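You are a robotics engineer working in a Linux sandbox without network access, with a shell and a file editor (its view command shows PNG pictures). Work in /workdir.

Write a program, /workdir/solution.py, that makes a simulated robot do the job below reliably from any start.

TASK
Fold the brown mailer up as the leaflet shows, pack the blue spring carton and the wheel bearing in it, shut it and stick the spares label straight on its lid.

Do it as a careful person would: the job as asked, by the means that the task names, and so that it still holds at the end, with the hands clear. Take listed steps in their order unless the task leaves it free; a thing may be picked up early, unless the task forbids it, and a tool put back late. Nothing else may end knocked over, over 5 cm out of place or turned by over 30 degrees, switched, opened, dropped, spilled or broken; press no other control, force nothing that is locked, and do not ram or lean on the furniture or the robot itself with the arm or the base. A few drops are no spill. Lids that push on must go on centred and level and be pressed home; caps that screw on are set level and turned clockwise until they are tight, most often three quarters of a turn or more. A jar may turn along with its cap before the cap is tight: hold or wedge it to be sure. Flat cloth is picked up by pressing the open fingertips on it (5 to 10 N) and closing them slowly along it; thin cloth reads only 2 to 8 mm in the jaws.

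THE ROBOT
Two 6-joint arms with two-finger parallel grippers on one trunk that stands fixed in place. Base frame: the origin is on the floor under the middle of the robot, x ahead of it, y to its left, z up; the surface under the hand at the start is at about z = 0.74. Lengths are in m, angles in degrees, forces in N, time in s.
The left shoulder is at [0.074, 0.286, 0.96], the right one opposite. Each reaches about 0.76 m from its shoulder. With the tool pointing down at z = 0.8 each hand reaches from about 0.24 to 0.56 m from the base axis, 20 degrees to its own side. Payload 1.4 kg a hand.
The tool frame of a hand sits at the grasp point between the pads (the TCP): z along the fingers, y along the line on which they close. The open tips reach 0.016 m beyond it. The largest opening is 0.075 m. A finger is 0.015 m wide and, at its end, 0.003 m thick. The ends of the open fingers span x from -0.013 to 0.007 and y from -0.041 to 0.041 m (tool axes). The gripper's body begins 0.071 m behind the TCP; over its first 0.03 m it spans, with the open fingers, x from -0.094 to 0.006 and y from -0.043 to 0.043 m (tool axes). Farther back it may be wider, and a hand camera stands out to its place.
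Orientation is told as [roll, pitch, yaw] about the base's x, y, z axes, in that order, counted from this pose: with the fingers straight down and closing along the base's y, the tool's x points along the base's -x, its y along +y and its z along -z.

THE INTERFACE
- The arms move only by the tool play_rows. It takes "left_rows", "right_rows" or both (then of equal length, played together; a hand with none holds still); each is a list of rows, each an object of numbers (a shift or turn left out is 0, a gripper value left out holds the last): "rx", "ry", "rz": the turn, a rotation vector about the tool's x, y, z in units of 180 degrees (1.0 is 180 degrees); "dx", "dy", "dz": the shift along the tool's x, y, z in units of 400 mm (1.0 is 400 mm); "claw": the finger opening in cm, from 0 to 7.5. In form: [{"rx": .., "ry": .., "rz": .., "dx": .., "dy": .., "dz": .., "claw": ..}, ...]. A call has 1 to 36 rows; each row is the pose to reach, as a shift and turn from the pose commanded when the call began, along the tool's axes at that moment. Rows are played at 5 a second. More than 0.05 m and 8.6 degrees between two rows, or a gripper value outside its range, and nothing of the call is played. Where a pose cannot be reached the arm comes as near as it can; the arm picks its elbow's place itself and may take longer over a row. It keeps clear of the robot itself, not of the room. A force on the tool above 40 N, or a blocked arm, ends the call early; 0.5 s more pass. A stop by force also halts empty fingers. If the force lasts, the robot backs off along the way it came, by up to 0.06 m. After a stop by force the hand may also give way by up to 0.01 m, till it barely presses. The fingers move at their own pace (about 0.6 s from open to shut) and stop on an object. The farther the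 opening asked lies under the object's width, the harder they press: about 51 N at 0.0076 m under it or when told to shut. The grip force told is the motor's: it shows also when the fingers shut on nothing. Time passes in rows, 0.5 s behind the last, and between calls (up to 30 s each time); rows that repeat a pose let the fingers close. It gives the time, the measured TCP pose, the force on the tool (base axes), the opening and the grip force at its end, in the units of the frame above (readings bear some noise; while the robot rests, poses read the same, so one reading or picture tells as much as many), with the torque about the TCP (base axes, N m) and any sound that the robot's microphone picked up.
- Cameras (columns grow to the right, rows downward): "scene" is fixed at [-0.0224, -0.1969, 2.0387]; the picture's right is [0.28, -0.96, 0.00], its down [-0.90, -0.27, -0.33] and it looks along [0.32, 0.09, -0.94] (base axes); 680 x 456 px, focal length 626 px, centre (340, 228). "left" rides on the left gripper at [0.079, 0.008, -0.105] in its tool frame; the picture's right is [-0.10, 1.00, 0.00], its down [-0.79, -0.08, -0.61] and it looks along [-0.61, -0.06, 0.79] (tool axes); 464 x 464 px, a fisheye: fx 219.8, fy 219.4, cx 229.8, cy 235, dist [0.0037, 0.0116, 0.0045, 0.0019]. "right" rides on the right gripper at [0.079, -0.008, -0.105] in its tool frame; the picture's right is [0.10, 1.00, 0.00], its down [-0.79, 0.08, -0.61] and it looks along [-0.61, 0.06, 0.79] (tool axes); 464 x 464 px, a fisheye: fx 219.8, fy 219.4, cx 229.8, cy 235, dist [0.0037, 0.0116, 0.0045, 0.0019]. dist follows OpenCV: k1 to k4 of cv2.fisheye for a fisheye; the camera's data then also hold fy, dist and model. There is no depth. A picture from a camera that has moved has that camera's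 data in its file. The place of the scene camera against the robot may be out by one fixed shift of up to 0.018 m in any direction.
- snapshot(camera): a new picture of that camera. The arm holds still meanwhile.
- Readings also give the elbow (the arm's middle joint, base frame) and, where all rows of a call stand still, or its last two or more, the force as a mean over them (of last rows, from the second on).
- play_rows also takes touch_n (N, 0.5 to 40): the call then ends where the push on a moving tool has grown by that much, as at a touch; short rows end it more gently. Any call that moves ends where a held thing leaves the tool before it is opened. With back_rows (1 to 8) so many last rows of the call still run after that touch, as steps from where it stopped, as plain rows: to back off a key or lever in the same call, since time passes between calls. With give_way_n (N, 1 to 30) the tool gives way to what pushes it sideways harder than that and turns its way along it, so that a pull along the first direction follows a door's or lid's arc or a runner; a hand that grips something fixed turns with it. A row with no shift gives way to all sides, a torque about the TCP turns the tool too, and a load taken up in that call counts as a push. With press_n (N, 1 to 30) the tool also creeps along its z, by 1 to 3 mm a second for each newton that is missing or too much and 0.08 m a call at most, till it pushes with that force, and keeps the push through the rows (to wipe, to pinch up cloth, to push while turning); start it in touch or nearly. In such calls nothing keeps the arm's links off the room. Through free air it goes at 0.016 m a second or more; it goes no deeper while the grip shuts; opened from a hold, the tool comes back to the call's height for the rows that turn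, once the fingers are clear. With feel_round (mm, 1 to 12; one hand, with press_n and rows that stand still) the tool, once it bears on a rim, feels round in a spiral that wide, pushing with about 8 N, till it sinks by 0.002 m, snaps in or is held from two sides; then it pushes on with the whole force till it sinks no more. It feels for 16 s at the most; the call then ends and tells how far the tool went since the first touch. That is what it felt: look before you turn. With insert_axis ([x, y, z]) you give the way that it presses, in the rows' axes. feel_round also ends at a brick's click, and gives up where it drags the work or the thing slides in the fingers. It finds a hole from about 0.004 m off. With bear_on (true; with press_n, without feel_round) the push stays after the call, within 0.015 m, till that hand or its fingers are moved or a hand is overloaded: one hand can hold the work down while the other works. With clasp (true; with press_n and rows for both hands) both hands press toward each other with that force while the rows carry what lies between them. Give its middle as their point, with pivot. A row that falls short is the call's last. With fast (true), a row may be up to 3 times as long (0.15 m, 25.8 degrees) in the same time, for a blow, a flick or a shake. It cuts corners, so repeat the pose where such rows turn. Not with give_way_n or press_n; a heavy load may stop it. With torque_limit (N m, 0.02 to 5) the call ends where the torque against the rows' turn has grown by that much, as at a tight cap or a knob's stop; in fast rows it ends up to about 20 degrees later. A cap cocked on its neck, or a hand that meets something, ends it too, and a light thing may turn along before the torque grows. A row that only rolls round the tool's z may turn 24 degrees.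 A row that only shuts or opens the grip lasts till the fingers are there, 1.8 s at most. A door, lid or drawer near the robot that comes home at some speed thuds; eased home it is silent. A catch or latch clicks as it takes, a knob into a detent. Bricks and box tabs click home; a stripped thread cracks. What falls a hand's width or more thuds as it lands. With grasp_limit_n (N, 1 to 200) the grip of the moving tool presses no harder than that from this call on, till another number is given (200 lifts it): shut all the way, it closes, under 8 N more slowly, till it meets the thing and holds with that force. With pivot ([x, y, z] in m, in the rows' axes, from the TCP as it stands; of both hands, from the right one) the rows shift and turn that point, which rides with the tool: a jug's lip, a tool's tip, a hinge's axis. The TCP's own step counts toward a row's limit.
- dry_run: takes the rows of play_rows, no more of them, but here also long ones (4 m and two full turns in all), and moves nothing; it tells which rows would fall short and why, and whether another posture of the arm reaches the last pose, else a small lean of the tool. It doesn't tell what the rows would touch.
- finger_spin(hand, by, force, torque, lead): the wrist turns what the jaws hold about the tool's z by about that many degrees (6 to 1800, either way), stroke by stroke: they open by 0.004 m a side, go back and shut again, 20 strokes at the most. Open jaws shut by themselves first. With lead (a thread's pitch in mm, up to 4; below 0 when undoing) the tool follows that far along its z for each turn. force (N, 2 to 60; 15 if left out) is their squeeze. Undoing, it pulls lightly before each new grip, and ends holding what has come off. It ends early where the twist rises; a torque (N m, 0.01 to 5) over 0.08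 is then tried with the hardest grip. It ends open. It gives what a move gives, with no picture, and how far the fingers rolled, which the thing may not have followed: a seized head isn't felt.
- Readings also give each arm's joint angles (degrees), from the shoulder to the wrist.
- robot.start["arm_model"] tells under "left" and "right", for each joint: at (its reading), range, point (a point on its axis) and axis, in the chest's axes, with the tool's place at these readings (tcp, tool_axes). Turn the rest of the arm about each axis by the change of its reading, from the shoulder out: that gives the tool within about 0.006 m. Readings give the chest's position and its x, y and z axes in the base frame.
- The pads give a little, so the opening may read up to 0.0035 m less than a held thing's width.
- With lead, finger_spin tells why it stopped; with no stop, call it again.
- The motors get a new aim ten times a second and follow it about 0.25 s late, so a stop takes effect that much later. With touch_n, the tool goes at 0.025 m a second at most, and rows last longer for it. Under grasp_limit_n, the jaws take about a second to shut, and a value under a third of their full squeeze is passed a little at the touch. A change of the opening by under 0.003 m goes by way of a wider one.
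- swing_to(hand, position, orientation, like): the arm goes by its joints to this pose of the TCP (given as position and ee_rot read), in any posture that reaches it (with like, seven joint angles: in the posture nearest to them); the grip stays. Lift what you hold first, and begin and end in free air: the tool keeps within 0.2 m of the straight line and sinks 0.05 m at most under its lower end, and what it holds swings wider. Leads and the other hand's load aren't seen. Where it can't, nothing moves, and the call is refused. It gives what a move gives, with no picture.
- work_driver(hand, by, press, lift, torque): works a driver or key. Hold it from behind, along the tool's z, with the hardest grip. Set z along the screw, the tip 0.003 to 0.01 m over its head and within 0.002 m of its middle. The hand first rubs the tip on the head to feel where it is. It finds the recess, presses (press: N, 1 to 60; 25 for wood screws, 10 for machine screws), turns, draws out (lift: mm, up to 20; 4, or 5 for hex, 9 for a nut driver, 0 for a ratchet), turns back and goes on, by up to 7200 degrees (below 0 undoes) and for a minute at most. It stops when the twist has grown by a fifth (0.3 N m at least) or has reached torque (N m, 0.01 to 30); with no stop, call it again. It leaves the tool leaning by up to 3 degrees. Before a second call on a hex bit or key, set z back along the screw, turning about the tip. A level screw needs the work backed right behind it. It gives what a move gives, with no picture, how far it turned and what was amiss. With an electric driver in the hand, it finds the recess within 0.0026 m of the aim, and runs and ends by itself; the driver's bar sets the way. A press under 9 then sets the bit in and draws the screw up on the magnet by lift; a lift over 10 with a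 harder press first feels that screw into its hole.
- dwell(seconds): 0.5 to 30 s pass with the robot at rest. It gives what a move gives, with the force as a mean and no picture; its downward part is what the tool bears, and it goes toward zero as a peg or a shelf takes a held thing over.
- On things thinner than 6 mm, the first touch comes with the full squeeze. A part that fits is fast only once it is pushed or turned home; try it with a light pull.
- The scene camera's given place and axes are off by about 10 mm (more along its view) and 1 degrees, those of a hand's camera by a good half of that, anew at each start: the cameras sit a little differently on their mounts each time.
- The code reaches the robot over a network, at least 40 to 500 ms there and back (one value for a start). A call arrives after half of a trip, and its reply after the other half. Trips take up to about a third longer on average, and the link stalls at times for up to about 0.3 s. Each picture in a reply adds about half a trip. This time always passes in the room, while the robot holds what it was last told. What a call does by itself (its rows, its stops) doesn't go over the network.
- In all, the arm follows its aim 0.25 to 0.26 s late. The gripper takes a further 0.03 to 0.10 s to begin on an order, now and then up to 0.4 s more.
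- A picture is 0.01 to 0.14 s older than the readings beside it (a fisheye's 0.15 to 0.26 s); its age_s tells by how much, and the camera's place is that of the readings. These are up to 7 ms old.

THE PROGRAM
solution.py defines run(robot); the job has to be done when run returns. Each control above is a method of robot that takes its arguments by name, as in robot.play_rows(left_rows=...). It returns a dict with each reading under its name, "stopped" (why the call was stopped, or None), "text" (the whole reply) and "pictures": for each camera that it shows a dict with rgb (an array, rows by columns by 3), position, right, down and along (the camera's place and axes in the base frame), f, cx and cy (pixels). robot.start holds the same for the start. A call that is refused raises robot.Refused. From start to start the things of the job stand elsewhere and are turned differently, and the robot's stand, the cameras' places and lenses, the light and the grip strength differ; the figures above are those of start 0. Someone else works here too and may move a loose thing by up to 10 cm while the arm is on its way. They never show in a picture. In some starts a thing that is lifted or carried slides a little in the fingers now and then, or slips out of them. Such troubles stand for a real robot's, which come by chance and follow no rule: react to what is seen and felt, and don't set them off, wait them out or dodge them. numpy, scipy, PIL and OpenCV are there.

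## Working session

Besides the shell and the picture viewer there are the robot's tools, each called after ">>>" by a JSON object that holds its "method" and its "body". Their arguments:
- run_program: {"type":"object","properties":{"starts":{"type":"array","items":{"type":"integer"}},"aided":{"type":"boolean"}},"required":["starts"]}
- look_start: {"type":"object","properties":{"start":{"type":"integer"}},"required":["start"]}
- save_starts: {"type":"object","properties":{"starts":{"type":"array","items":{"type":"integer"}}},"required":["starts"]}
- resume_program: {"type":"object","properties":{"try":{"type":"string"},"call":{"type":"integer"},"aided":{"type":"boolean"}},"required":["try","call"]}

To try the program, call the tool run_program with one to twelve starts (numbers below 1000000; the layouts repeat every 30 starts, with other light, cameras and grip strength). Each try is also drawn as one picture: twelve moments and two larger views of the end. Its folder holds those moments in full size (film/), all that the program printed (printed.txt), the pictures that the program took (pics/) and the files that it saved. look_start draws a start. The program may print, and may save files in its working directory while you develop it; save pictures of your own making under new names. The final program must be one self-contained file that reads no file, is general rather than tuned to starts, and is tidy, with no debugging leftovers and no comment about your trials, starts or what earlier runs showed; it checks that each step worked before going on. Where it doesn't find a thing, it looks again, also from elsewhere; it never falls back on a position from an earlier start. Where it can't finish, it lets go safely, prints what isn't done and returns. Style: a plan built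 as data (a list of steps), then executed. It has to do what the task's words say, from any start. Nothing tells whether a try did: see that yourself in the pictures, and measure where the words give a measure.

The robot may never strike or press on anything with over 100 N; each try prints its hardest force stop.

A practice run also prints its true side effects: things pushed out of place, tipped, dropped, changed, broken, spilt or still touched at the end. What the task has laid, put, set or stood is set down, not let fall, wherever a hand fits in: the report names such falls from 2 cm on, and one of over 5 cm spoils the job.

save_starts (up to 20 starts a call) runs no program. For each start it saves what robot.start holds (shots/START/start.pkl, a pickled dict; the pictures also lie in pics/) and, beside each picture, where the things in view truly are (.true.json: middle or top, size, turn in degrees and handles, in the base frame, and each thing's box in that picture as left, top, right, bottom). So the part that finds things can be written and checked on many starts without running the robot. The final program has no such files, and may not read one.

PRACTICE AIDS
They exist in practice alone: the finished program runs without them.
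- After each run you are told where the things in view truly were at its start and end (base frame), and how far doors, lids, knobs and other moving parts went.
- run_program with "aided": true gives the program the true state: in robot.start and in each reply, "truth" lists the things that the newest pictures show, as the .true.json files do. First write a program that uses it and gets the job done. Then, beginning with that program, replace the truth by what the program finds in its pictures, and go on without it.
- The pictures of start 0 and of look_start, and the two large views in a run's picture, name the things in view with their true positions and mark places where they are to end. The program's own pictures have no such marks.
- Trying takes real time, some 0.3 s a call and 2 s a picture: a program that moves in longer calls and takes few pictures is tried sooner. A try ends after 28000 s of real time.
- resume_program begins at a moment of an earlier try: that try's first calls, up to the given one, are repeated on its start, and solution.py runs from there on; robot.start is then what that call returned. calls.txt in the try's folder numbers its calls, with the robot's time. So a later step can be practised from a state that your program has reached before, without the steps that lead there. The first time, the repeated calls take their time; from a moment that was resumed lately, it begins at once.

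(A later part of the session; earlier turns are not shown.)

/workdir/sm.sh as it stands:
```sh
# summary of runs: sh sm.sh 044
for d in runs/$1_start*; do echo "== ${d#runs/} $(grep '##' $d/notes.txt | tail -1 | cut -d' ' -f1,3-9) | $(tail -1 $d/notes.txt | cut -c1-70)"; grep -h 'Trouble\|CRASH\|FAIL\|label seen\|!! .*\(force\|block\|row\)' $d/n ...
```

>>> {"method": "run_program", "body": {"starts": [32,34,37,38,9,11,42,44,46,48,26,27], "aided": true}}

```text
start 32: the program ran to its end; ended at 745 s after 325 calls; force stops 0; side effects: none; picture: runs/064_start32/film.png
truly, at the start (base frame, m): brown mailer middle [0.482, -0.135, 0.741], turned -109.0 degrees; blue spring carton middle [0.406, 0.163, 0.749], turned -151.0 degrees; brown mailer inside top [0.486, -0.136, 0.743], turned -109.0 degrees; wheel bearing middle [0.571, 0.121, 0.748], turned -164.0 degrees; spares label middle [0.584, -0.396, 0.815], turned -110.0 degrees; brown mailer right front ear middle [0.365, -0.216, 0.741], turned to -0.0 degrees (shut 90.0, open 0.0); brown mailer right outer wall middle [0.442, -0.251, 0.741], turned to -0.0 degrees (shut 90.0, open 0.0); brown mailer front wall middle [0.401, -0.107, 0.741], turned to 0.0 degrees (shut 90.0, open 0.0); brown mailer right wall top middle [0.432, -0.282, 0.741], turned to 0.0 degrees (shut 90.0, open 0.0); brown mailer right inner wall middle [0.421, -0.313, 0.741], turned to 0.0 degrees (shut 90.0, open 0.0); brown mailer left front ear middle [0.44, 0.001, 0.741], turned to -0.0 degrees (shut 90.0, open 0.0); brown mailer right back ear middle [0.525, -0.271, 0.741], turned to 0.0 degrees (shut 90.0, open 0.0); brown mailer back wall middle [0.564, -0.163, 0.741], turned to -0.0 degrees (shut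 90.0, open 0.0); brown mailer left inner wall middle [0.543, 0.043, 0.741], turned to 0.0 degrees (shut 90.0, open 0.0); brown mailer left wall top middle [0.533, 0.013, 0.741], turned to 0.0 degrees (shut 90.0, open 0.0); brown mailer left outer wall middle [0.522, -0.018, 0.741], turned to -0.0 degrees (shut 90.0, open 0.0)
truly, at the end (base frame, m): blue spring carton middle [0.386, 0.53, 0.749], turned -143.0 degrees; wheel bearing middle [0.517, 0.524, 0.748], turned -122.0 degrees; spares label middle [0.584, -0.396, 0.815], turned -110.0 degrees; label feeder middle [0.62, -0.409, 0.777], turned -110.0 degrees; brown mailer left lid wing middle [0.476, 0.14, 0.856], turned to 0.2 degrees (shut 90.0, open 0.0)
truly, parts that move: brown mailer right front ear turns from 90 (shut) to 0 (open) degrees: -0 at the start, -17.6 to 168.9 on the way, 89.5 at the end; brown mailer right outer wall turns from 90 (shut) to 0 (open) degrees: -0 at the start, -0.1 to 90.6 on the way, 89.5 at the end; brown mailer front wall turns from 90 (shut) to 0 (open) degrees: 0 at the start, 0 to 144.2 on the way, 86.2 at the end; brown mailer right wall top turns from 90 (shut) to 0 (open) degrees: 0 at the start, 0 to 98.5 on the way, 82.4 at the end; brown mailer right inner wall turns from 90 (shut) to 0 (open) degrees: 0 at the start, 0 to 110 on the way, 96.8 at the end; brown mailer left front ear turns from 90 (shut) to 0 (open) degrees: -0 at the start, -17.6 to 167.3 on the way, 89.5 at the end; brown mailer right back ear turns from 90 (shut) to 0 (open) degrees: 0 at the start, -1.3 to 172 on the way, 89.5 at the end; brown mailer back wall turns from 90 (shut) to 0 (open) degrees: -0 at the start, -0.2 to 137.7 on the way, 86.7 at the end

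start 34: the program ran to its end; ended at 1154 s after 499 calls; force stops 0; side effects: none; picture: runs/064_start34/film.png
truly, at the start (base frame, m): brown mailer middle [0.447, -0.015, 0.741], turned 70.0 degrees; blue spring carton middle [0.565, 0.283, 0.749], turned -110.0 degrees; brown mailer inside top [0.443, -0.014, 0.743], turned 70.0 degrees; wheel bearing middle [0.454, 0.325, 0.748], turned -176.0 degrees; spares label middle [0.384, -0.357, 0.815], turned -53.0 degrees; brown mailer left back ear middle [0.328, -0.094, 0.741], turned to 0.0 degrees (shut 90.0, open 0.0); brown mailer left lid wing middle [0.251, -0.054, 0.741], turned to 0.0 degrees (shut 90.0, open 0.0); brown mailer left outer wall middle [0.405, -0.131, 0.741], turned to -0.0 degrees (shut 90.0, open 0.0); brown mailer left wall top middle [0.394, -0.162, 0.741], turned to 0.0 degrees (shut 90.0, open 0.0); brown mailer left inner wall middle [0.383, -0.192, 0.741], turned to 0.0 degrees (shut 90.0, open 0.0); brown mailer back wall middle [0.366, 0.014, 0.741], turned to -0.0 degrees (shut 90.0, open 0.0); brown mailer lid middle [0.287, 0.043, 0.741], turned to -0.0 degrees (shut 90.0, open 0.0); brown mailer left front ear middle [0.487, -0.152, 0.741], turned to -0.0 degrees (shut 90.0, open 0.0); label feeder middle [0.414, -0.334, 0.777], turned -53.0 degrees; brown mailer tuck flap middle [0.211, 0.07, 0.741], turned to -0.0 degrees (shut 90.0, open 0.0); brown mailer front wall middle [0.528, -0.045, 0.741], turned to 0.0 degrees (shut 90.0, open 0.0)
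truly, at the end (base frame, m): brown mailer middle [0.426, 0.05, 0.741], turned -84.0 degrees; spares label middle [0.429, 0.024, 0.8], turned -81.0 degrees; label feeder middle [0.414, -0.334, 0.777], turned -53.0 degrees; brown mailer left wall top middle [0.416, 0.139, 0.801], turned to 81.9 degrees (shut 90.0, open 0.0); brown mailer left outer wall middle [0.415, 0.143, 0.771], turned to 89.6 degrees (shut 90.0, open 0.0); brown mailer left inner wall middle [0.416, 0.136, 0.772], turned to 97.4 degrees (shut 90.0, open 0.0); brown mailer left lid wing middle [0.418, 0.126, 0.777], turned to 103.1 degrees (shut 90.0, open 0.0)
truly, parts that move: brown mailer left back ear turns from 90 (shut) to 0 (open) degrees: 0 at the start, -4.8 to 162.6 on the way, 89.5 at the end; brown mailer left lid wing turns from 90 (shut) to 0 (open) degrees: 0 at the start, 0 to 172 on the way, 103.1 at the end; brown mailer left outer wall turns from 90 (shut) to 0 (open) degrees: -0 at the start, -0 to 90.5 on the way, 89.6 at the end; brown mailer left wall top turns from 90 (shut) to 0 (open) degrees: 0 at the start, -0.1 to 99.3 on the way, 81.9 at the end; brown mailer left inner wall turns from 90 (shut) to 0 (open) degrees: 0 at the start, -0.1 to 110.9 on the way, 97.4 at the end; brown mailer back wall turns from 90 (shut) to 0 (open) degrees: -0 at the start, -0.1 to 137.9 on the way, 91.3 at the end; brown mailer lid turns from 90 (shut) to 0 (open) degrees: -0 at the start, -1.5 to 91.1 on the way, 91.1 at the end; brown mailer left front ear turns from 90 (shut) to 0 (open) degrees: -0 at the start, -19.3 to 172 on the way, 89.5 at the end

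start 37: the program ran to its end; ended at 1216 s after 493 calls; force stops 0; side effects: none; picture: runs/064_start37/film.png
truly, at the start (base frame, m): brown mailer middle [0.351, -0.006, 0.741], turned -97.0 degrees; blue spring carton middle [0.571, 0.159, 0.749], turned 171.0 degrees; brown mailer inside top [0.355, -0.006, 0.743], turned -97.0 degrees; wheel bearing middle [0.435, 0.274, 0.748], turned -52.0 degrees; spares label middle [0.488, -0.368, 0.815], turned -75.0 degrees; brown mailer left front ear middle [0.281, 0.118, 0.741], turned to -0.0 degrees (shut 90.0, open 0.0); brown mailer left outer wall middle [0.366, 0.116, 0.741], turned to -0.0 degrees (shut 90.0, open 0.0); brown mailer left wall top middle [0.37, 0.149, 0.741], turned to 0.0 degrees (shut 90.0, open 0.0); brown mailer left inner wall middle [0.374, 0.181, 0.741], turned to 0.0 degrees (shut 90.0, open 0.0); brown mailer right outer wall middle [0.336, -0.128, 0.741], turned to -0.0 degrees (shut 90.0, open 0.0); brown mailer right wall top middle [0.332, -0.161, 0.741], turned to 0.0 degrees (shut 90.0, open 0.0); brown mailer front wall middle [0.266, 0.004, 0.741], turned to 0.0 degrees (shut 90.0, open 0.0); brown mailer right front ear middle [0.253, -0.11, 0.741], turned to -0.0 degrees (shut 90.0, open 0.0); brown mailer right inner wall middle [0.328, -0.193, 0.741], turned to 0.0 degrees (shut 90.0, open 0.0); brown mailer left back ear middle [0.449, 0.098, 0.741], turned to 0.0 degrees (shut 90.0, open 0.0); brown mailer right back ear middle [0.421, -0.13, 0.741], turned to 0.0 degrees (shut 90.0, open 0.0)
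truly, at the end (base frame, m): brown mailer middle [0.455, 0.02, 0.741], turned -71.0 degrees; spares label middle [0.457, 0.002, 0.8], turned -71.0 degrees; label feeder middle [0.524, -0.358, 0.777], turned -75.0 degrees; brown mailer left wall top middle [0.426, 0.106, 0.801], turned to 81.7 degrees (shut 90.0, open 0.0); brown mailer left outer wall middle [0.425, 0.109, 0.771], turned to 89.6 degrees (shut 90.0, open 0.0); brown mailer left inner wall middle [0.428, 0.102, 0.772], turned to 97.5 degrees (shut 90.0, open 0.0)
truly, parts that move: brown mailer left front ear turns from 90 (shut) to 0 (open) degrees: -0 at the start, -19.6 to 170.9 on the way, 89.5 at the end; brown mailer left outer wall turns from 90 (shut) to 0 (open) degrees: -0 at the start, -0 to 90.6 on the way, 89.6 at the end; brown mailer left wall top turns from 90 (shut) to 0 (open) degrees: 0 at the start, -0.1 to 97.9 on the way, 81.7 at the end; brown mailer left inner wall turns from 90 (shut) to 0 (open) degrees: 0 at the start, 0 to 111.6 on the way, 97.5 at the end; brown mailer right outer wall turns from 90 (shut) to 0 (open) degrees: -0 at the start, -0 to 90.6 on the way, 89.6 at the end; brown mailer right wall top turns from 90 (shut) to 0 (open) degrees: 0 at the start, -0.1 to 98.7 on the way, 82.5 at the end; brown mailer front wall turns from 90 (shut) to 0 (open) degrees: 0 at the start, 0 to 145 on the way, 85.7 at the end; brown mailer right front ear turns from 90 (shut) to 0 (open) degrees: -0 at the start, -19.6 to 165.6 on the way, 89.5 at the end

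start 38: the program ran to its end; ended at 1050 s after 496 calls; force stops 0; side effects: none; picture: runs/064_start38/film.png
truly, at the start (base frame, m): brown mailer middle [0.431, -0.037, 0.741], turned -127.0 degrees; blue spring carton middle [0.473, 0.418, 0.749], turned 137.0 degrees; brown mailer inside top [0.434, -0.039, 0.743], turned -127.0 degrees; wheel bearing middle [0.531, 0.242, 0.748], turned 0.0 degrees; spares label middle [0.563, -0.333, 0.815], turned -93.0 degrees; brown mailer right front ear middle [0.295, -0.078, 0.741], turned to -0.0 degrees (shut 90.0, open 0.0); brown mailer right outer wall middle [0.358, -0.135, 0.741], turned to -0.0 degrees (shut 90.0, open 0.0); brown mailer right wall top middle [0.338, -0.162, 0.741], turned to 0.0 degrees (shut 90.0, open 0.0); brown mailer right inner wall middle [0.319, -0.188, 0.741], turned to 0.0 degrees (shut 90.0, open 0.0); brown mailer front wall middle [0.362, 0.014, 0.741], turned to 0.0 degrees (shut 90.0, open 0.0); brown mailer right back ear middle [0.431, -0.179, 0.741], turned to 0.0 degrees (shut 90.0, open 0.0); brown mailer left front ear middle [0.432, 0.106, 0.741], turned to -0.0 degrees (shut 90.0, open 0.0); brown mailer back wall middle [0.5, -0.088, 0.741], turned to -0.0 degrees (shut 90.0, open 0.0); brown mailer right lid wing middle [0.507, -0.222, 0.741], turned to 0.0 degrees (shut 90.0, open 0.0); brown mailer left wall top middle [0.524, 0.088, 0.741], turned to 0.0 degrees (shut 90.0, open 0.0); brown mailer left outer wall middle [0.504, 0.062, 0.741], turned to -0.0 degrees (shut 90.0, open 0.0)
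truly, at the end (base frame, m): brown mailer middle [0.449, 0.024, 0.741], turned -79.0 degrees; spares label middle [0.455, 0.008, 0.8], turned -81.0 degrees; label feeder middle [0.601, -0.335, 0.777], turned -93.0 degrees; brown mailer left wall top middle [0.432, 0.112, 0.801], turned to 81.5 degrees (shut 90.0, open 0.0); brown mailer left outer wall middle [0.432, 0.115, 0.771], turned to 89.6 degrees (shut 90.0, open 0.0); brown mailer left inner wall middle [0.433, 0.108, 0.773], turned to 97.7 degrees (shut 90.0, open 0.0); brown mailer left lid wing middle [0.435, 0.101, 0.777], turned to 98.3 degrees (shut 90.0, open 0.0)
truly, parts that move: brown mailer right front ear turns from 90 (shut) to 0 (open) degrees: -0 at the start, -18.3 to 164 on the way, 89.5 at the end; brown mailer right outer wall turns from 90 (shut) to 0 (open) degrees: -0 at the start, -0 to 90.6 on the way, 89.6 at the end; brown mailer right wall top turns from 90 (shut) to 0 (open) degrees: 0 at the start, 0 to 98.5 on the way, 81.6 at the end; brown mailer right inner wall turns from 90 (shut) to 0 (open) degrees: 0 at the start, 0 to 111 on the way, 97.6 at the end; brown mailer front wall turns from 90 (shut) to 0 (open) degrees: 0 at the start, 0 to 144.5 on the way, 85.6 at the end; brown mailer right back ear turns from 90 (shut) to 0 (open) degrees: 0 at the start, -1.3 to 172 on the way, 89.5 at the end; brown mailer left front ear turns from 90 (shut) to 0 (open) degrees: -0 at the start, -18.3 to 172 on the way, 89.5 at the end; brown mailer back wall turns from 90 (shut) to 0 (open) degrees: -0 at the start, -0.2 to 137.8 on the way, 91.3 at the end

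start 9: the program ran to its end; ended at 1151 s after 433 calls; force stops 0; side effects: none; picture: runs/064_start9/film.png
truly, at the start (base frame, m): brown mailer middle [0.329, -0.11, 0.741], turned -37.0 degrees; blue spring carton middle [0.454, 0.275, 0.749], turned -46.0 degrees; brown mailer inside top [0.332, -0.107, 0.743], turned -37.0 degrees; wheel bearing middle [0.304, 0.254, 0.748], turned -67.0 degrees; spares label middle [0.293, -0.425, 0.815], turned -98.0 degrees; brown mailer right front ear middle [0.37, -0.247, 0.741], turned to -0.0 degrees (shut 90.0, open 0.0); brown mailer front wall middle [0.277, -0.178, 0.741], turned to 0.0 degrees (shut 90.0, open 0.0); brown mailer right outer wall middle [0.427, -0.184, 0.741], turned to -0.0 degrees (shut 90.0, open 0.0); brown mailer right wall top middle [0.453, -0.204, 0.741], turned to 0.0 degrees (shut 90.0, open 0.0); brown mailer left back ear middle [0.289, 0.027, 0.741], turned to 0.0 degrees (shut 90.0, open 0.0); brown mailer right inner wall middle [0.479, -0.223, 0.741], turned to 0.0 degrees (shut 90.0, open 0.0); brown mailer left lid wing middle [0.35, 0.089, 0.741], turned to 0.0 degrees (shut 90.0, open 0.0); brown mailer left wall top middle [0.205, -0.016, 0.741], turned to -0.0 degrees (shut 90.0, open 0.0); brown mailer left inner wall middle [0.179, 0.004, 0.741], turned to 0.0 degrees (shut 90.0, open 0.0); brown mailer left outer wall middle [0.231, -0.036, 0.741], turned to -0.0 degrees (shut 90.0, open 0.0); label feeder middle [0.331, -0.43, 0.777], turned -98.0 degrees
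truly, at the end (base frame, m): spares label middle [0.293, -0.425, 0.815], turned -98.0 degrees; label feeder middle [0.331, -0.43, 0.777], turned -98.0 degrees; brown mailer left wall top middle [0.424, 0.113, 0.801], turned to 82.3 degrees (shut 90.0, open 0.0); brown mailer left outer wall middle [0.423, 0.116, 0.771], turned to 89.6 degrees (shut 90.0, open 0.0); brown mailer left inner wall middle [0.426, 0.11, 0.772], turned to 97.0 degrees (shut 90.0, open 0.0); brown mailer left lid wing middle [0.428, 0.103, 0.777], turned to 98.0 degrees (shut 90.0, open 0.0)
truly, parts that move: brown mailer right front ear turns from 90 (shut) to 0 (open) degrees: -0 at the start, -21.7 to 168 on the way, 89.5 at the end; brown mailer front wall turns from 90 (shut) to 0 (open) degrees: 0 at the start, 0 to 145.8 on the way, 85.6 at the end; brown mailer right outer wall turns from 90 (shut) to 0 (open) degrees: -0 at the start, -0 to 90.6 on the way, 89.6 at the end; brown mailer right wall top turns from 90 (shut) to 0 (open) degrees: 0 at the start, -0.1 to 98.5 on the way, 79.2 at the end; brown mailer left back ear turns from 90 (shut) to 0 (open) degrees: 0 at the start, -5.8 to 163.6 on the way, 89.5 at the end; brown mailer right inner wall turns from 90 (shut) to 0 (open) degrees: 0 at the start, 0 to 110.3 on the way, 100 at the end; brown mailer left lid wing turns from 90 (shut) to 0 (open) degrees: 0 at the start, -0.2 to 163.5 on the way, 98 at the end; brown mailer left wall top turns from 90 (shut) to 0 (open) degrees: -0 at the start, -0 to 98.7 on the way, 82.3 at the end

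start 11: the program ran to its end; ended at 1157 s after 457 calls; force stops 0; side effects: none; picture: runs/064_start11/film.png
truly, at the start (base frame, m): brown mailer middle [0.516, 0.01, 0.741], turned 33.0 degrees; blue spring carton middle [0.588, 0.413, 0.749], turned -65.0 degrees; brown mailer inside top [0.514, 0.014, 0.743], turned 33.0 degrees; wheel bearing middle [0.397, 0.394, 0.748], turned -160.0 degrees; spares label middle [0.518, -0.235, 0.815], turned -58.0 degrees; brown mailer left inner wall middle [0.358, -0.092, 0.741], turned to 0.0 degrees (shut 90.0, open 0.0); brown mailer left wall top middle [0.385, -0.075, 0.741], turned to 0.0 degrees (shut 90.0, open 0.0); brown mailer left back ear middle [0.374, 0.019, 0.741], turned to 0.0 degrees (shut 90.0, open 0.0); brown mailer left outer wall middle [0.413, -0.057, 0.741], turned to -0.0 degrees (shut 90.0, open 0.0); brown mailer left lid wing middle [0.336, 0.098, 0.741], turned to 0.0 degrees (shut 90.0, open 0.0); brown mailer left front ear middle [0.466, -0.123, 0.741], turned to -0.0 degrees (shut 90.0, open 0.0); brown mailer back wall middle [0.469, 0.083, 0.741], turned to -0.0 degrees (shut 90.0, open 0.0); brown mailer lid middle [0.423, 0.153, 0.741], turned to -0.0 degrees (shut 90.0, open 0.0); brown mailer tuck flap middle [0.379, 0.221, 0.741], turned to -0.0 degrees (shut 90.0, open 0.0); label feeder middle [0.55, -0.215, 0.777], turned -58.0 degrees; brown mailer front wall middle [0.563, -0.061, 0.741], turned to 0.0 degrees (shut 90.0, open 0.0)
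truly, at the end (base frame, m): brown mailer middle [0.446, 0.023, 0.741], turned -78.0 degrees; spares label middle [0.452, 0.008, 0.8], turned -78.0 degrees; label feeder middle [0.55, -0.215, 0.777], turned -58.0 degrees; brown mailer left wall top middle [0.427, 0.112, 0.801], turned to 81.2 degrees (shut 90.0, open 0.0); brown mailer left outer wall middle [0.427, 0.115, 0.771], turned to 89.6 degrees (shut 90.0, open 0.0); brown mailer left inner wall middle [0.428, 0.108, 0.773], turned to 98.0 degrees (shut 90.0, open 0.0); brown mailer left lid wing middle [0.43, 0.099, 0.777], turned to 102.8 degrees (shut 90.0, open 0.0)
truly, parts that move: brown mailer left inner wall turns from 90 (shut) to 0 (open) degrees: 0 at the start, -0.1 to 110.1 on the way, 98 at the end; brown mailer left wall top turns from 90 (shut) to 0 (open) degrees: 0 at the start, -0.1 to 98.4 on the way, 81.2 at the end; brown mailer left back ear turns from 90 (shut) to 0 (open) degrees: 0 at the start, -4.8 to 171.9 on the way, 89.5 at the end; brown mailer left outer wall turns from 90 (shut) to 0 (open) degrees: -0 at the start, -0.1 to 90.7 on the way, 89.6 at the end; brown mailer left lid wing turns from 90 (shut) to 0 (open) degrees: 0 at the start, 0 to 172 on the way, 102.8 at the end; brown mailer left front ear turns from 90 (shut) to 0 (open) degrees: -0 at the start, -17.3 to 172 on the way, 89.5 at the end; brown mailer back wall turns from 90 (shut) to 0 (open) degrees: -0 at the start, -0.1 to 137.9 on the way, 91.3 at the end; brown mailer lid turns from 90 (shut) to 0 (open) degrees: -0 at the start, -1.3 to 91.1 on the way, 91.1 at the end

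start 42: the program ran to its end; ended at 1033 s after 466 calls; force stops 0; side effects: none; picture: runs/064_start42/film.png
truly, at the start (base frame, m): brown mailer middle [0.381, 0.05, 0.741], turned -73.0 degrees; blue spring carton middle [0.537, 0.291, 0.749], turned -148.0 degrees; brown mailer inside top [0.385, 0.051, 0.743], turned -73.0 degrees; wheel bearing middle [0.517, 0.412, 0.748], turned 125.0 degrees; spares label middle [0.581, -0.242, 0.815], turned -82.0 degrees; brown mailer right front ear middle [0.334, -0.084, 0.741], turned to -0.0 degrees (shut 90.0, open 0.0); brown mailer right outer wall middle [0.417, -0.067, 0.741], turned to -0.0 degrees (shut 90.0, open 0.0); brown mailer right wall top middle [0.427, -0.099, 0.741], turned to 0.0 degrees (shut 90.0, open 0.0); brown mailer right inner wall middle [0.436, -0.13, 0.741], turned to 0.0 degrees (shut 90.0, open 0.0); brown mailer front wall middle [0.299, 0.025, 0.741], turned to 0.0 degrees (shut 90.0, open 0.0); brown mailer right back ear middle [0.496, -0.035, 0.741], turned to 0.0 degrees (shut 90.0, open 0.0); brown mailer back wall middle [0.464, 0.075, 0.741], turned to -0.0 degrees (shut 90.0, open 0.0); brown mailer left front ear middle [0.267, 0.136, 0.741], turned to -0.0 degrees (shut 90.0, open 0.0); brown mailer left outer wall middle [0.345, 0.168, 0.741], turned to -0.0 degrees (shut 90.0, open 0.0); brown mailer right lid wing middle [0.575, 0.001, 0.741], turned to 0.0 degrees (shut 90.0, open 0.0); brown mailer left inner wall middle [0.326, 0.23, 0.741], turned to 0.0 degrees (shut 90.0, open 0.0)
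truly, at the end (base frame, m): brown mailer middle [0.434, 0.022, 0.741], turned -80.0 degrees; spares label middle [0.44, 0.007, 0.8], turned -81.0 degrees; brown mailer left wall top middle [0.42, 0.111, 0.801], turned to 81.8 degrees (shut 90.0, open 0.0); label feeder middle [0.619, -0.236, 0.777], turned -82.0 degrees; brown mailer left outer wall middle [0.419, 0.114, 0.771], turned to 89.6 degrees (shut 90.0, open 0.0); brown mailer left inner wall middle [0.42, 0.107, 0.772], turned to 97.4 degrees (shut 90.0, open 0.0); brown mailer left lid wing middle [0.422, 0.098, 0.777], turned to 103.2 degrees (shut 90.0, open 0.0)
truly, parts that move: brown mailer right front ear turns from 90 (shut) to 0 (open) degrees: -0 at the start, -16.9 to 160.6 on the way, 89.5 at the end; brown mailer right outer wall turns from 90 (shut) to 0 (open) degrees: -0 at the start, -0 to 90.6 on the way, 89.6 at the end; brown mailer right wall top turns from 90 (shut) to 0 (open) degrees: 0 at the start, 0 to 98.3 on the way, 81.3 at the end; brown mailer right inner wall turns from 90 (shut) to 0 (open) degrees: 0 at the start, 0 to 110.5 on the way, 97.9 at the end; brown mailer front wall turns from 90 (shut) to 0 (open) degrees: 0 at the start, 0 to 144 on the way, 86.3 at the end; brown mailer right back ear turns from 90 (shut) to 0 (open) degrees: 0 at the start, -3.9 to 172 on the way, 89.5 at the end; brown mailer back wall turns from 90 (shut) to 0 (open) degrees: -0 at the start, -0.1 to 137.3 on the way, 91.3 at the end; brown mailer left front ear turns from 90 (shut) to 0 (open) degrees: -0 at the start, -16.9 to 171.9 on the way, 89.5 at the end

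start 44: the program ran to its end; ended at 1045 s after 453 calls; force stops 0; side effects: none; picture: runs/064_start44/film.png
truly, at the start (base frame, m): brown mailer middle [0.488, 0.017, 0.741], turned 119.0 degrees; blue spring carton middle [0.307, 0.464, 0.749], turned -5.0 degrees; brown mailer inside top [0.484, 0.015, 0.743], turned 119.0 degrees; wheel bearing middle [0.454, 0.263, 0.748], turned -157.0 degrees; spares label middle [0.346, -0.347, 0.815], turned -118.0 degrees; brown mailer lid middle [0.339, -0.066, 0.741], turned to -0.0 degrees (shut 90.0, open 0.0); brown mailer tuck flap middle [0.268, -0.105, 0.741], turned to -0.0 degrees (shut 90.0, open 0.0); brown mailer right inner wall middle [0.397, 0.181, 0.741], turned to 0.0 degrees (shut 90.0, open 0.0); brown mailer back wall middle [0.412, -0.025, 0.741], turned to -0.0 degrees (shut 90.0, open 0.0); brown mailer left lid wing middle [0.388, -0.157, 0.741], turned to 0.0 degrees (shut 90.0, open 0.0); brown mailer right lid wing middle [0.288, 0.025, 0.741], turned to 0.0 degrees (shut 90.0, open 0.0); brown mailer right wall top middle [0.413, 0.153, 0.741], turned to 0.0 degrees (shut 90.0, open 0.0); brown mailer right outer wall middle [0.429, 0.124, 0.741], turned to -0.0 degrees (shut 90.0, open 0.0); brown mailer right back ear middle [0.358, 0.076, 0.741], turned to 0.0 degrees (shut 90.0, open 0.0); brown mailer left back ear middle [0.469, -0.125, 0.741], turned to 0.0 degrees (shut 90.0, open 0.0); brown mailer right front ear middle [0.507, 0.158, 0.741], turned to -0.0 degrees (shut 90.0, open 0.0)
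truly, at the end (base frame, m): spares label middle [0.346, -0.347, 0.815], turned -118.0 degrees; label feeder middle [0.38, -0.365, 0.777], turned -118.0 degrees; brown mailer left wall top middle [0.425, 0.114, 0.801], turned to 82.4 degrees (shut 90.0, open 0.0); brown mailer left outer wall middle [0.425, 0.117, 0.771], turned to 89.6 degrees (shut 90.0, open 0.0)
truly, parts that move: brown mailer lid turns from 90 (shut) to 0 (open) degrees: -0 at the start, -1.4 to 91.1 on the way, 91.1 at the end; brown mailer tuck flap turns from 90 (shut) to 0 (open) degrees: -0 at the start, -0 to 114.8 on the way, 88.3 at the end; brown mailer right inner wall turns from 90 (shut) to 0 (open) degrees: 0 at the start, 0 to 110.8 on the way, 97.6 at the end; brown mailer back wall turns from 90 (shut) to 0 (open) degrees: -0 at the start, -0.1 to 138.2 on the way, 91.3 at the end; brown mailer left lid wing turns from 90 (shut) to 0 (open) degrees: 0 at the start, -0.1 to 163.8 on the way, 98.1 at the end; brown mailer right lid wing turns from 90 (shut) to 0 (open) degrees: 0 at the start, 0 to 168.3 on the way, 100.2 at the end; brown mailer right wall top turns from 90 (shut) to 0 (open) degrees: 0 at the start, 0 to 98.6 on the way, 81.6 at the end; brown mailer right outer wall turns from 90 (shut) to 0 (open) degrees: -0 at the start, -0 to 90.5 on the way, 89.6 at the end

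start 46: the program ran to its end; ended at 1197 s after 518 calls; force stops 0; side effects: none; picture: runs/064_start46/film.png
truly, at the start (base frame, m): brown mailer middle [0.338, -0.066, 0.741], turned -71.0 degrees; blue spring carton middle [0.562, 0.229, 0.749], turned 172.0 degrees; brown mailer inside top [0.342, -0.065, 0.743], turned -71.0 degrees; wheel bearing middle [0.51, 0.359, 0.748], turned 78.0 degrees; spares label middle [0.376, -0.373, 0.815], turned -108.0 degrees; brown mailer right outer wall middle [0.378, -0.183, 0.741], turned to -0.0 degrees (shut 90.0, open 0.0); brown mailer right wall top middle [0.388, -0.214, 0.741], turned to 0.0 degrees (shut 90.0, open 0.0); brown mailer right front ear middle [0.295, -0.202, 0.741], turned to -0.0 degrees (shut 90.0, open 0.0); brown mailer right inner wall middle [0.399, -0.244, 0.741], turned to 0.0 degrees (shut 90.0, open 0.0); brown mailer right back ear middle [0.456, -0.148, 0.741], turned to 0.0 degrees (shut 90.0, open 0.0); brown mailer left inner wall middle [0.278, 0.112, 0.741], turned to 0.0 degrees (shut 90.0, open 0.0); brown mailer left wall top middle [0.288, 0.081, 0.741], turned to 0.0 degrees (shut 90.0, open 0.0); brown mailer front wall middle [0.257, -0.094, 0.741], turned to 0.0 degrees (shut 90.0, open 0.0); brown mailer left outer wall middle [0.299, 0.05, 0.741], turned to -0.0 degrees (shut 90.0, open 0.0); brown mailer left back ear middle [0.382, 0.07, 0.741], turned to 0.0 degrees (shut 90.0, open 0.0); brown mailer back wall middle [0.42, -0.039, 0.741], turned to -0.0 degrees (shut 90.0, open 0.0)
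truly, at the end (base frame, m): brown mailer middle [0.448, 0.034, 0.741], turned -73.0 degrees; spares label middle [0.452, 0.017, 0.8], turned -73.0 degrees; label feeder middle [0.412, -0.384, 0.777], turned -108.0 degrees; brown mailer left wall top middle [0.421, 0.12, 0.801], turned to 81.4 degrees (shut 90.0, open 0.0); brown mailer left outer wall middle [0.42, 0.123, 0.771], turned to 89.6 degrees (shut 90.0, open 0.0); brown mailer left inner wall middle [0.422, 0.116, 0.773], turned to 97.9 degrees (shut 90.0, open 0.0); brown mailer left lid wing middle [0.425, 0.109, 0.777], turned to 98.2 degrees (shut 90.0, open 0.0)
truly, parts that move: brown mailer right outer wall turns from 90 (shut) to 0 (open) degrees: -0 at the start, -0 to 90.5 on the way, 89.6 at the end; brown mailer right wall top turns from 90 (shut) to 0 (open) degrees: 0 at the start, -0.1 to 98.7 on the way, 81.8 at the end; brown mailer right front ear turns from 90 (shut) to 0 (open) degrees: -0 at the start, -19.9 to 162.4 on the way, 89.5 at the end; brown mailer right inner wall turns from 90 (shut) to 0 (open) degrees: 0 at the start, 0 to 111.1 on the way, 97.4 at the end; brown mailer right back ear turns from 90 (shut) to 0 (open) degrees: 0 at the start, -1.2 to 172 on the way, 89.5 at the end; brown mailer left inner wall turns from 90 (shut) to 0 (open) degrees: 0 at the start, 0 to 112.7 on the way, 97.9 at the end; brown mailer left wall top turns from 90 (shut) to 0 (open) degrees: 0 at the start, -0.1 to 98.6 on the way, 81.4 at the end; brown mailer front wall turns from 90 (shut) to 0 (open) degrees: 0 at the start, 0 to 145.1 on the way, 85.6 at the end

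start 48: the program ran to its end; ended at 1332 s after 531 calls; force stops 0; side effects: none; picture: runs/064_start48/film.png
truly, at the start (base frame, m): brown mailer middle [0.495, 0.038, 0.741], turned 42.0 degrees; blue spring carton middle [0.55, 0.482, 0.749], turned 146.0 degrees; brown mailer inside top [0.493, 0.041, 0.743], turned 42.0 degrees; wheel bearing middle [0.516, 0.337, 0.748], turned 46.0 degrees; spares label middle [0.425, -0.215, 0.815], turned -93.0 degrees; brown mailer left inner wall middle [0.355, -0.088, 0.741], turned to 0.0 degrees (shut 90.0, open 0.0); brown mailer left wall top middle [0.379, -0.066, 0.741], turned to 0.0 degrees (shut 90.0, open 0.0); brown mailer tuck flap middle [0.328, 0.225, 0.741], turned to -0.0 degrees (shut 90.0, open 0.0); brown mailer left back ear middle [0.353, 0.024, 0.741], turned to 0.0 degrees (shut 90.0, open 0.0); brown mailer left lid wing middle [0.304, 0.097, 0.741], turned to 0.0 degrees (shut 90.0, open 0.0); brown mailer lid middle [0.382, 0.165, 0.741], turned to -0.0 degrees (shut 90.0, open 0.0); brown mailer left outer wall middle [0.404, -0.044, 0.741], turned to -0.0 degrees (shut 90.0, open 0.0); brown mailer back wall middle [0.438, 0.102, 0.741], turned to -0.0 degrees (shut 90.0, open 0.0); brown mailer left front ear middle [0.466, -0.102, 0.741], turned to -0.0 degrees (shut 90.0, open 0.0); brown mailer right lid wing middle [0.459, 0.234, 0.741], turned to 0.0 degrees (shut 90.0, open 0.0); label feeder middle [0.463, -0.217, 0.777], turned -93.0 degrees
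truly, at the end (base frame, m): brown mailer middle [0.436, 0.015, 0.741], turned -77.0 degrees; spares label middle [0.442, -0.003, 0.8], turned -78.0 degrees; label feeder middle [0.463, -0.217, 0.777], turned -93.0 degrees; brown mailer left wall top middle [0.415, 0.103, 0.801], turned to 86.2 degrees (shut 90.0, open 0.0); brown mailer left outer wall middle [0.415, 0.107, 0.771], turned to 89.5 degrees (shut 90.0, open 0.0); brown mailer left front ear middle [0.383, 0.096, 0.771], turned to 89.5 degrees (shut 90.0, open 0.0); brown mailer left inner wall middle [0.416, 0.1, 0.772], turned to 93.1 degrees (shut 90.0, open 0.0); brown mailer left lid wing middle [0.418, 0.093, 0.777], turned to 96.4 degrees (shut 90.0, open 0.0)
truly, parts that move: brown mailer left inner wall turns from 90 (shut) to 0 (open) degrees: 0 at the start, -0.1 to 108.6 on the way, 93.1 at the end; brown mailer left wall top turns from 90 (shut) to 0 (open) degrees: 0 at the start, -0.1 to 98 on the way, 86.2 at the end; brown mailer tuck flap turns from 90 (shut) to 0 (open) degrees: -0 at the start, -0.8 to 116.2 on the way, 88.4 at the end; brown mailer left back ear turns from 90 (shut) to 0 (open) degrees: 0 at the start, -5.8 to 165.2 on the way, 89.5 at the end; brown mailer left lid wing turns from 90 (shut) to 0 (open) degrees: 0 at the start, -1.4 to 161.1 on the way, 96.4 at the end; brown mailer lid turns from 90 (shut) to 0 (open) degrees: -0 at the start, -2.7 to 91.1 on the way, 91.1 at the end; brown mailer left outer wall turns from 90 (shut) to 0 (open) degrees: -0 at the start, -1 to 90.5 on the way, 89.5 at the end; brown mailer back wall turns from 90 (shut) to 0 (open) degrees: -0 at the start, -0.2 to 138.5 on the way, 91.3 at the end

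start 26: the program ran to its end; ended at 1074 s after 470 calls; force stops 0; side effects: none; picture: runs/064_start26/film.png
truly, at the start (base frame, m): brown mailer middle [0.393, -0.052, 0.741], turned -25.0 degrees; blue spring carton middle [0.474, 0.346, 0.749], turned -160.0 degrees; brown mailer inside top [0.394, -0.048, 0.743], turned -25.0 degrees; wheel bearing middle [0.378, 0.263, 0.748], turned -154.0 degrees; spares label middle [0.402, -0.387, 0.815], turned -125.0 degrees; brown mailer front wall middle [0.356, -0.129, 0.741], turned to 0.0 degrees (shut 90.0, open 0.0); brown mailer left back ear middle [0.325, 0.074, 0.741], turned to 0.0 degrees (shut 90.0, open 0.0); brown mailer left lid wing middle [0.372, 0.148, 0.741], turned to 0.0 degrees (shut 90.0, open 0.0); brown mailer left front ear middle [0.253, -0.079, 0.741], turned to -0.0 degrees (shut 90.0, open 0.0); brown mailer left outer wall middle [0.281, 0.001, 0.741], turned to -0.0 degrees (shut 90.0, open 0.0); brown mailer left wall top middle [0.252, 0.015, 0.741], turned to -0.0 degrees (shut 90.0, open 0.0); brown mailer left inner wall middle [0.223, 0.029, 0.741], turned to -0.0 degrees (shut 90.0, open 0.0); brown mailer back wall middle [0.429, 0.026, 0.741], turned to -0.0 degrees (shut 90.0, open 0.0); brown mailer lid middle [0.466, 0.102, 0.741], turned to -0.0 degrees (shut 90.0, open 0.0); brown mailer right front ear middle [0.46, -0.177, 0.741], turned to -0.0 degrees (shut 90.0, open 0.0); brown mailer right outer wall middle [0.504, -0.104, 0.741], turned to -0.0 degrees (shut 90.0, open 0.0)
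truly, at the end (base frame, m): brown mailer middle [0.435, 0.037, 0.741], turned -85.0 degrees; spares label middle [0.435, 0.022, 0.8], turned -84.0 degrees; label feeder middle [0.433, -0.409, 0.777], turned -125.0 degrees; brown mailer left wall top middle [0.427, 0.127, 0.801], turned to 81.5 degrees (shut 90.0, open 0.0); brown mailer left outer wall middle [0.427, 0.13, 0.771], turned to 89.6 degrees (shut 90.0, open 0.0); brown mailer left inner wall middle [0.427, 0.123, 0.773], turned to 97.7 degrees (shut 90.0, open 0.0); brown mailer left lid wing middle [0.428, 0.116, 0.777], turned to 98.3 degrees (shut 90.0, open 0.0)
truly, parts that move: brown mailer front wall turns from 90 (shut) to 0 (open) degrees: 0 at the start, 0 to 144.1 on the way, 85.9 at the end; brown mailer left back ear turns from 90 (shut) to 0 (open) degrees: 0 at the start, -5.2 to 171.7 on the way, 89.5 at the end; brown mailer left lid wing turns from 90 (shut) to 0 (open) degrees: 0 at the start, 0 to 164.2 on the way, 98.3 at the end; brown mailer left front ear turns from 90 (shut) to 0 (open) degrees: -0 at the start, -17.2 to 167.1 on the way, 89.5 at the end; brown mailer left outer wall turns from 90 (shut) to 0 (open) degrees: -0 at the start, -0 to 90.6 on the way, 89.6 at the end; brown mailer left wall top turns from 90 (shut) to 0 (open) degrees: -0 at the start, -0.1 to 98.2 on the way, 81.5 at the end; brown mailer left inner wall turns from 90 (shut) to 0 (open) degrees: -0 at the start, -0.1 to 109.8 on the way, 97.7 at the end; brown mailer back wall turns from 90 (shut) to 0 (open) degrees: -0 at the start, -0.2 to 138.1 on the way, 91.3 at the end

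start 27: the program ran to its end; ended at 1033 s after 485 calls; force stops 1, the hardest at 40 N; side effects: none; picture: runs/064_start27/film.png
truly, at the start (base frame, m): brown mailer middle [0.433, 0.11, 0.741], turned -106.0 degrees; blue spring carton middle [0.574, 0.499, 0.749], turned -7.0 degrees; brown mailer inside top [0.437, 0.109, 0.743], turned -106.0 degrees; wheel bearing middle [0.592, 0.339, 0.748], turned -116.0 degrees; spares label middle [0.642, -0.201, 0.815], turned -68.0 degrees; brown mailer right front ear middle [0.321, 0.023, 0.741], turned to -0.0 degrees (shut 90.0, open 0.0); brown mailer left front ear middle [0.382, 0.244, 0.741], turned to -0.0 degrees (shut 90.0, open 0.0); brown mailer right wall top middle [0.391, -0.04, 0.741], turned to 0.0 degrees (shut 90.0, open 0.0); brown mailer right inner wall middle [0.382, -0.071, 0.741], turned to 0.0 degrees (shut 90.0, open 0.0); brown mailer right outer wall middle [0.4, -0.008, 0.741], turned to -0.0 degrees (shut 90.0, open 0.0); brown mailer front wall middle [0.35, 0.133, 0.741], turned to 0.0 degrees (shut 90.0, open 0.0); brown mailer left outer wall middle [0.466, 0.229, 0.741], turned to -0.0 degrees (shut 90.0, open 0.0); brown mailer left wall top middle [0.475, 0.261, 0.741], turned to 0.0 degrees (shut 90.0, open 0.0); brown mailer left inner wall middle [0.483, 0.292, 0.741], turned to 0.0 degrees (shut 90.0, open 0.0); brown mailer right back ear middle [0.484, -0.023, 0.741], turned to 0.0 degrees (shut 90.0, open 0.0); brown mailer left back ear middle [0.545, 0.198, 0.741], turned to 0.0 degrees (shut 90.0, open 0.0)
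truly, at the end (base frame, m): brown mailer middle [0.451, 0.017, 0.741], turned -79.0 degrees; spares label middle [0.459, 0.003, 0.8], turned -80.0 degrees; brown mailer left wall top middle [0.433, 0.105, 0.801], turned to 80.9 degrees (shut 90.0, open 0.0); brown mailer left outer wall middle [0.433, 0.108, 0.771], turned to 89.6 degrees (shut 90.0, open 0.0); brown mailer left inner wall middle [0.434, 0.101, 0.773], turned to 98.3 degrees (shut 90.0, open 0.0); brown mailer left back ear middle [0.464, 0.111, 0.769], turned to 89.5 degrees (shut 90.0, open 0.0)
truly, parts that move: brown mailer right front ear turns from 90 (shut) to 0 (open) degrees: -0 at the start, -21.3 to 162.8 on the way, 89.5 at the end; brown mailer left front ear turns from 90 (shut) to 0 (open) degrees: -0 at the start, -21.3 to 172 on the way, 89.5 at the end; brown mailer right wall top turns from 90 (shut) to 0 (open) degrees: 0 at the start, -0.1 to 98.8 on the way, 82.2 at the end; brown mailer right inner wall turns from 90 (shut) to 0 (open) degrees: 0 at the start, 0 to 111 on the way, 97.1 at the end; brown mailer right outer wall turns from 90 (shut) to 0 (open) degrees: -0 at the start, -0 to 90.4 on the way, 89.6 at the end; brown mailer front wall turns from 90 (shut) to 0 (open) degrees: 0 at the start, 0 to 145.6 on the way, 86.1 at the end; brown mailer left outer wall turns from 90 (shut) to 0 (open) degrees: -0 at the start, -0.5 to 90.7 on the way, 89.6 at the end; brown mailer left wall top turns from 90 (shut) to 0 (open) degrees: 0 at the start, -0.1 to 97.8 on the way, 80.9 at the end
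```

```bash
cd /workdir; sh sm.sh 064
```

```text
== 064_start11 456 t1156 The mailer is packed, shut and | 457 label true [-1. 3. -2.] 0.1
421 label seen [0. 4.] 2.9 agree 0.96 score 0.74 true [-1. 6. 11.] 0.2
456 label seen [-1. 3.] -0.3 agree 0.98 score 0.80 true [-1. 3. -2.] 0.1
== 064_start26 469 t1073 The mailer is packed, shut and | 470 label true [-2. -1. -2.] 1.0
434 label seen [-0. 0.] 1.9 agree 0.97 score 0.75 true [-2. 2. 11.] 0.3
469 label seen [-1. -2.] 0.3 agree 0.98 score 0.83 true [-2. -1. -2.] 1.0
== 064_start27 484 t1032 The mailer is packed, shut and | 485 label true [-2. 5. -2.] -1.1
18 T: get the bearing out of the way: the bearing isn't where it was
44 !! stopped in the force on the tool passed its limit at 40 N (the readings
449 label seen [-1. 6.] -0.8 agree 0.98 score 0.78 None
484 label seen [-2. 5.] -1.3 agree 0.98 score 0.84 true [-2. 5. -2.] -1.1
== 064_start32 324 t745 Not done: pack the carton; pack | 325 label true [422. 134. 13.] -23.9
292 T: pack the carton: the carton isn't where it was
302 T: pack the carton: the carton isn't where it was
312 T: pack the carton: the carton isn't where it was
322 T: pack the carton: the carton isn't where it was
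== 064_start34 498 t1153 The mailer is packed, shut and | 499 label true [9. 1. -2.] 2.7
136 T: stand the back wall up: there is no room to raise the back wall
309 T: pack the carton: the carton isn't where it was
463 label seen [6. 1.] 1.9 agree 0.99 score 0.80 true [8. 5. 11.] 1.6
498 label seen [8. 0.] 1.6 agree 0.99 score 0.85 true [9. 1. -2.] 2.7
== 064_start37 492 t1214 The mailer is packed, shut and | 493 label true [1. -4. -2.] 0.1
457 label seen [1. -3.] 1.0 agree 0.99 score 0.79 true [1. -0. 13.] 0.2
492 label seen [1. -6.] 0.3 agree 0.96 score 0.83 true [1. -4. -2.] 0.1
== 064_start38 495 t1049 The mailer is packed, shut and | 496 label true [-1. 3. -2.] -1.9
460 label seen [2. 4.] -2.4 agree 0.97 score 0.78 true [-1. 6. 11.] -1.7
495 label seen [-0. 2.] -2.3 agree 0.97 score 0.82 true [-1. 3. -2.] -1.9
== 064_start42 465 t1032 The mailer is packed, shut and | 466 label true [-1. 3. -2.] -0.7
430 label seen [1. 4.] 1.9 agree 0.95 score 0.74 true [-1. 7. 10.] -0.6
465 label seen [-1. 3.] -1.6 agree 0.99 score 0.83 true [-1. 3. -2.] -0.7
== 064_start44 452 t1045 Not done: take the label; lay | 453 label None
435 T: take the label: the feeder isn't where it was
440 T: take the label: the feeder isn't where it was
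445 T: take the label: the feeder isn't where it was
450 T: take the label: the feeder isn't where it was
== 064_start46 517 t1196 The mailer is packed, shut and | 518 label true [0. -1. -2.] -0.2
22 T: get the carton out of the way: the carton isn't in the hand
43 T: get the bearing out of the way: the bearing isn't in the hand
52 T: get the bearing out of the way: the bearing isn't in the hand
482 label seen [0. 0.] 0.5 agree 0.98 score 0.78 None
517 label seen [0. -2.] -0.2 agree 0.96 score 0.79 true [0. -1. -2.] -0.2
== 064_start48 530 t1330 The mailer is packed, shut and | 531 label true [2. 2. -2.] -1.0
22 T: get the carton out of the way: the carton isn't in the hand
317 T: pack the carton: it didn't take
495 label seen [3. 1.] 0.3 agree 0.98 score 0.80 true [3. 5. 10.] -1.0
530 label seen [2. 1.] -1.6 agree 0.99 score 0.85 true [2. 2. -2.] -1.0
  x2 pack the carton
== 064_start9 432 t1150 Not done: take the label; lay | 433 label None
415 T: take the label: the left hand can't get to its place
420 T: take the label: the left hand can't get to its place
425 T: take the label: the left hand can't get to its place
430 T: take the label: the left hand can't get to its place
```

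```bash
cd /workdir; awk '$1>=286 && $1<=304' runs/064_start32/notes.txt | cut -c1-130; echo; awk '$1>=430 && $1<=441' runs/064_start44/notes.txt | cut -c1-130; echo; awk '$1>=410 && $1<=421' runs/064_start9/notes.txt | cut -c1-130
```

```text
286 hold_do R[85 -26 26]g9/27F[-1 1 6]
287 look s 124 0.98 2 dbox -15 1 -0.0
288 hold_do R[90 -21 27]g9/27F[-1 1 -1]
289 let_go R[88 -58 69]g36/0F[0 1 -1]
290 ## t689 pack the carton
290 chose grip_for (0 -35.0) 18 left wall top
292 look l 0 0.00 0 LOST [0 0 0] dbox -15 2 -0.2
292 see carton l NO
292 ## t693 Trouble while trying to pack the carton: the carton isn't where it was
293 back_of L[-479 -32 105]g74/0F[0 1 -1] row=89 rwt=80 riw=99
295 look s 17 0.68 0 LOST dbox -15 2 -0.2
300 look s 15 0.71 0 LOST dbox -14 1 -0.1
300 see carton s NO
300 see bearing s NO
300 see feeder s [-12. -1.] -1
300 see leaflet s (0.80 -0.00 -3)
300 ## t702 pack the carton
300 chose grip_for (0 -35.0) 18 left wall top
302 look l 0 0.00 0 LOST [0 0 0] dbox -14 1 -0.1
302 see carton l NO
302 ## t709 Trouble while trying to pack the carton: the carton isn't where it was
303 back_of L[-481 -25 108]g74/0F[0 1 0] l=-0

430 look r 82 0.99 3 [1 6 0] dbox -12 8 1.7
433 look s 114 0.98 1
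433 ## t977 take the label
433 chose label_way ((left label -1 -45 0 0.0) 54 52 195) 9 trunk
435 look l 0 0.00 0 LOST [0 0 0]
435 see feeder l NO
435 ## t986 Trouble while trying to take the label: the feeder isn't where it was
436 back_of L[292 -165 104]g30/0F[-3 -1 1] liw=97
438 look s 115 0.98 0
438 see feeder s [4. 1.] 4
438 see leaflet s (0.65 -0.07 6)
438 ## t993 take the label
438 chose label_way ((left label -1 -30 0 0.0) 46 52 195) 10 trunk
440 look l 0 0.00 0 LOST [0 0 0]
440 see feeder l NO
440 ## t1002 Trouble while trying to take the label: the feeder isn't where it was
441 back_of L[302 -181 113]g30/0F[1 0 0]

410 look r 89 0.99 2 [4 4 0] dbox -12 -5 -1.3
413 look s 116 0.98 6
413 ## t998 take the label
413 chose label_way ((left label 1 58 20 0.0) 54 52 195) -3 joint 6
414 go L[-478 12 266]g74/0F[1 -2 -2]
415 go L[-470 7 335]g74/0F[0 -1 -1]
415 ## t1022 Trouble while trying to take the label: the left hand can't get to its place
415 TIGHT l -26 joint 4 insist
416 back_of L[-466 51 408]g74/0F[1 -1 -1]
418 look s 118 0.98 0
418 see feeder s [-15. -6.] -1
418 see leaflet s (0.63 0.02 -3)
418 ## t1035 take the label
418 chose label_way ((left label 1 58 20 0.0) 54 52 195) -2 joint 6
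419 go L[-480 12 265]g74/0F[0 0 -1]
420 go L[-473 9 332]g74/0F[0 -2 -2]
420 ## t1060 Trouble while trying to take the label: the left hand can't get to its place
420 TIGHT l -25 joint 4 insist
421 back_of L[-468 50 404]g74/0F[0 0 1]
```

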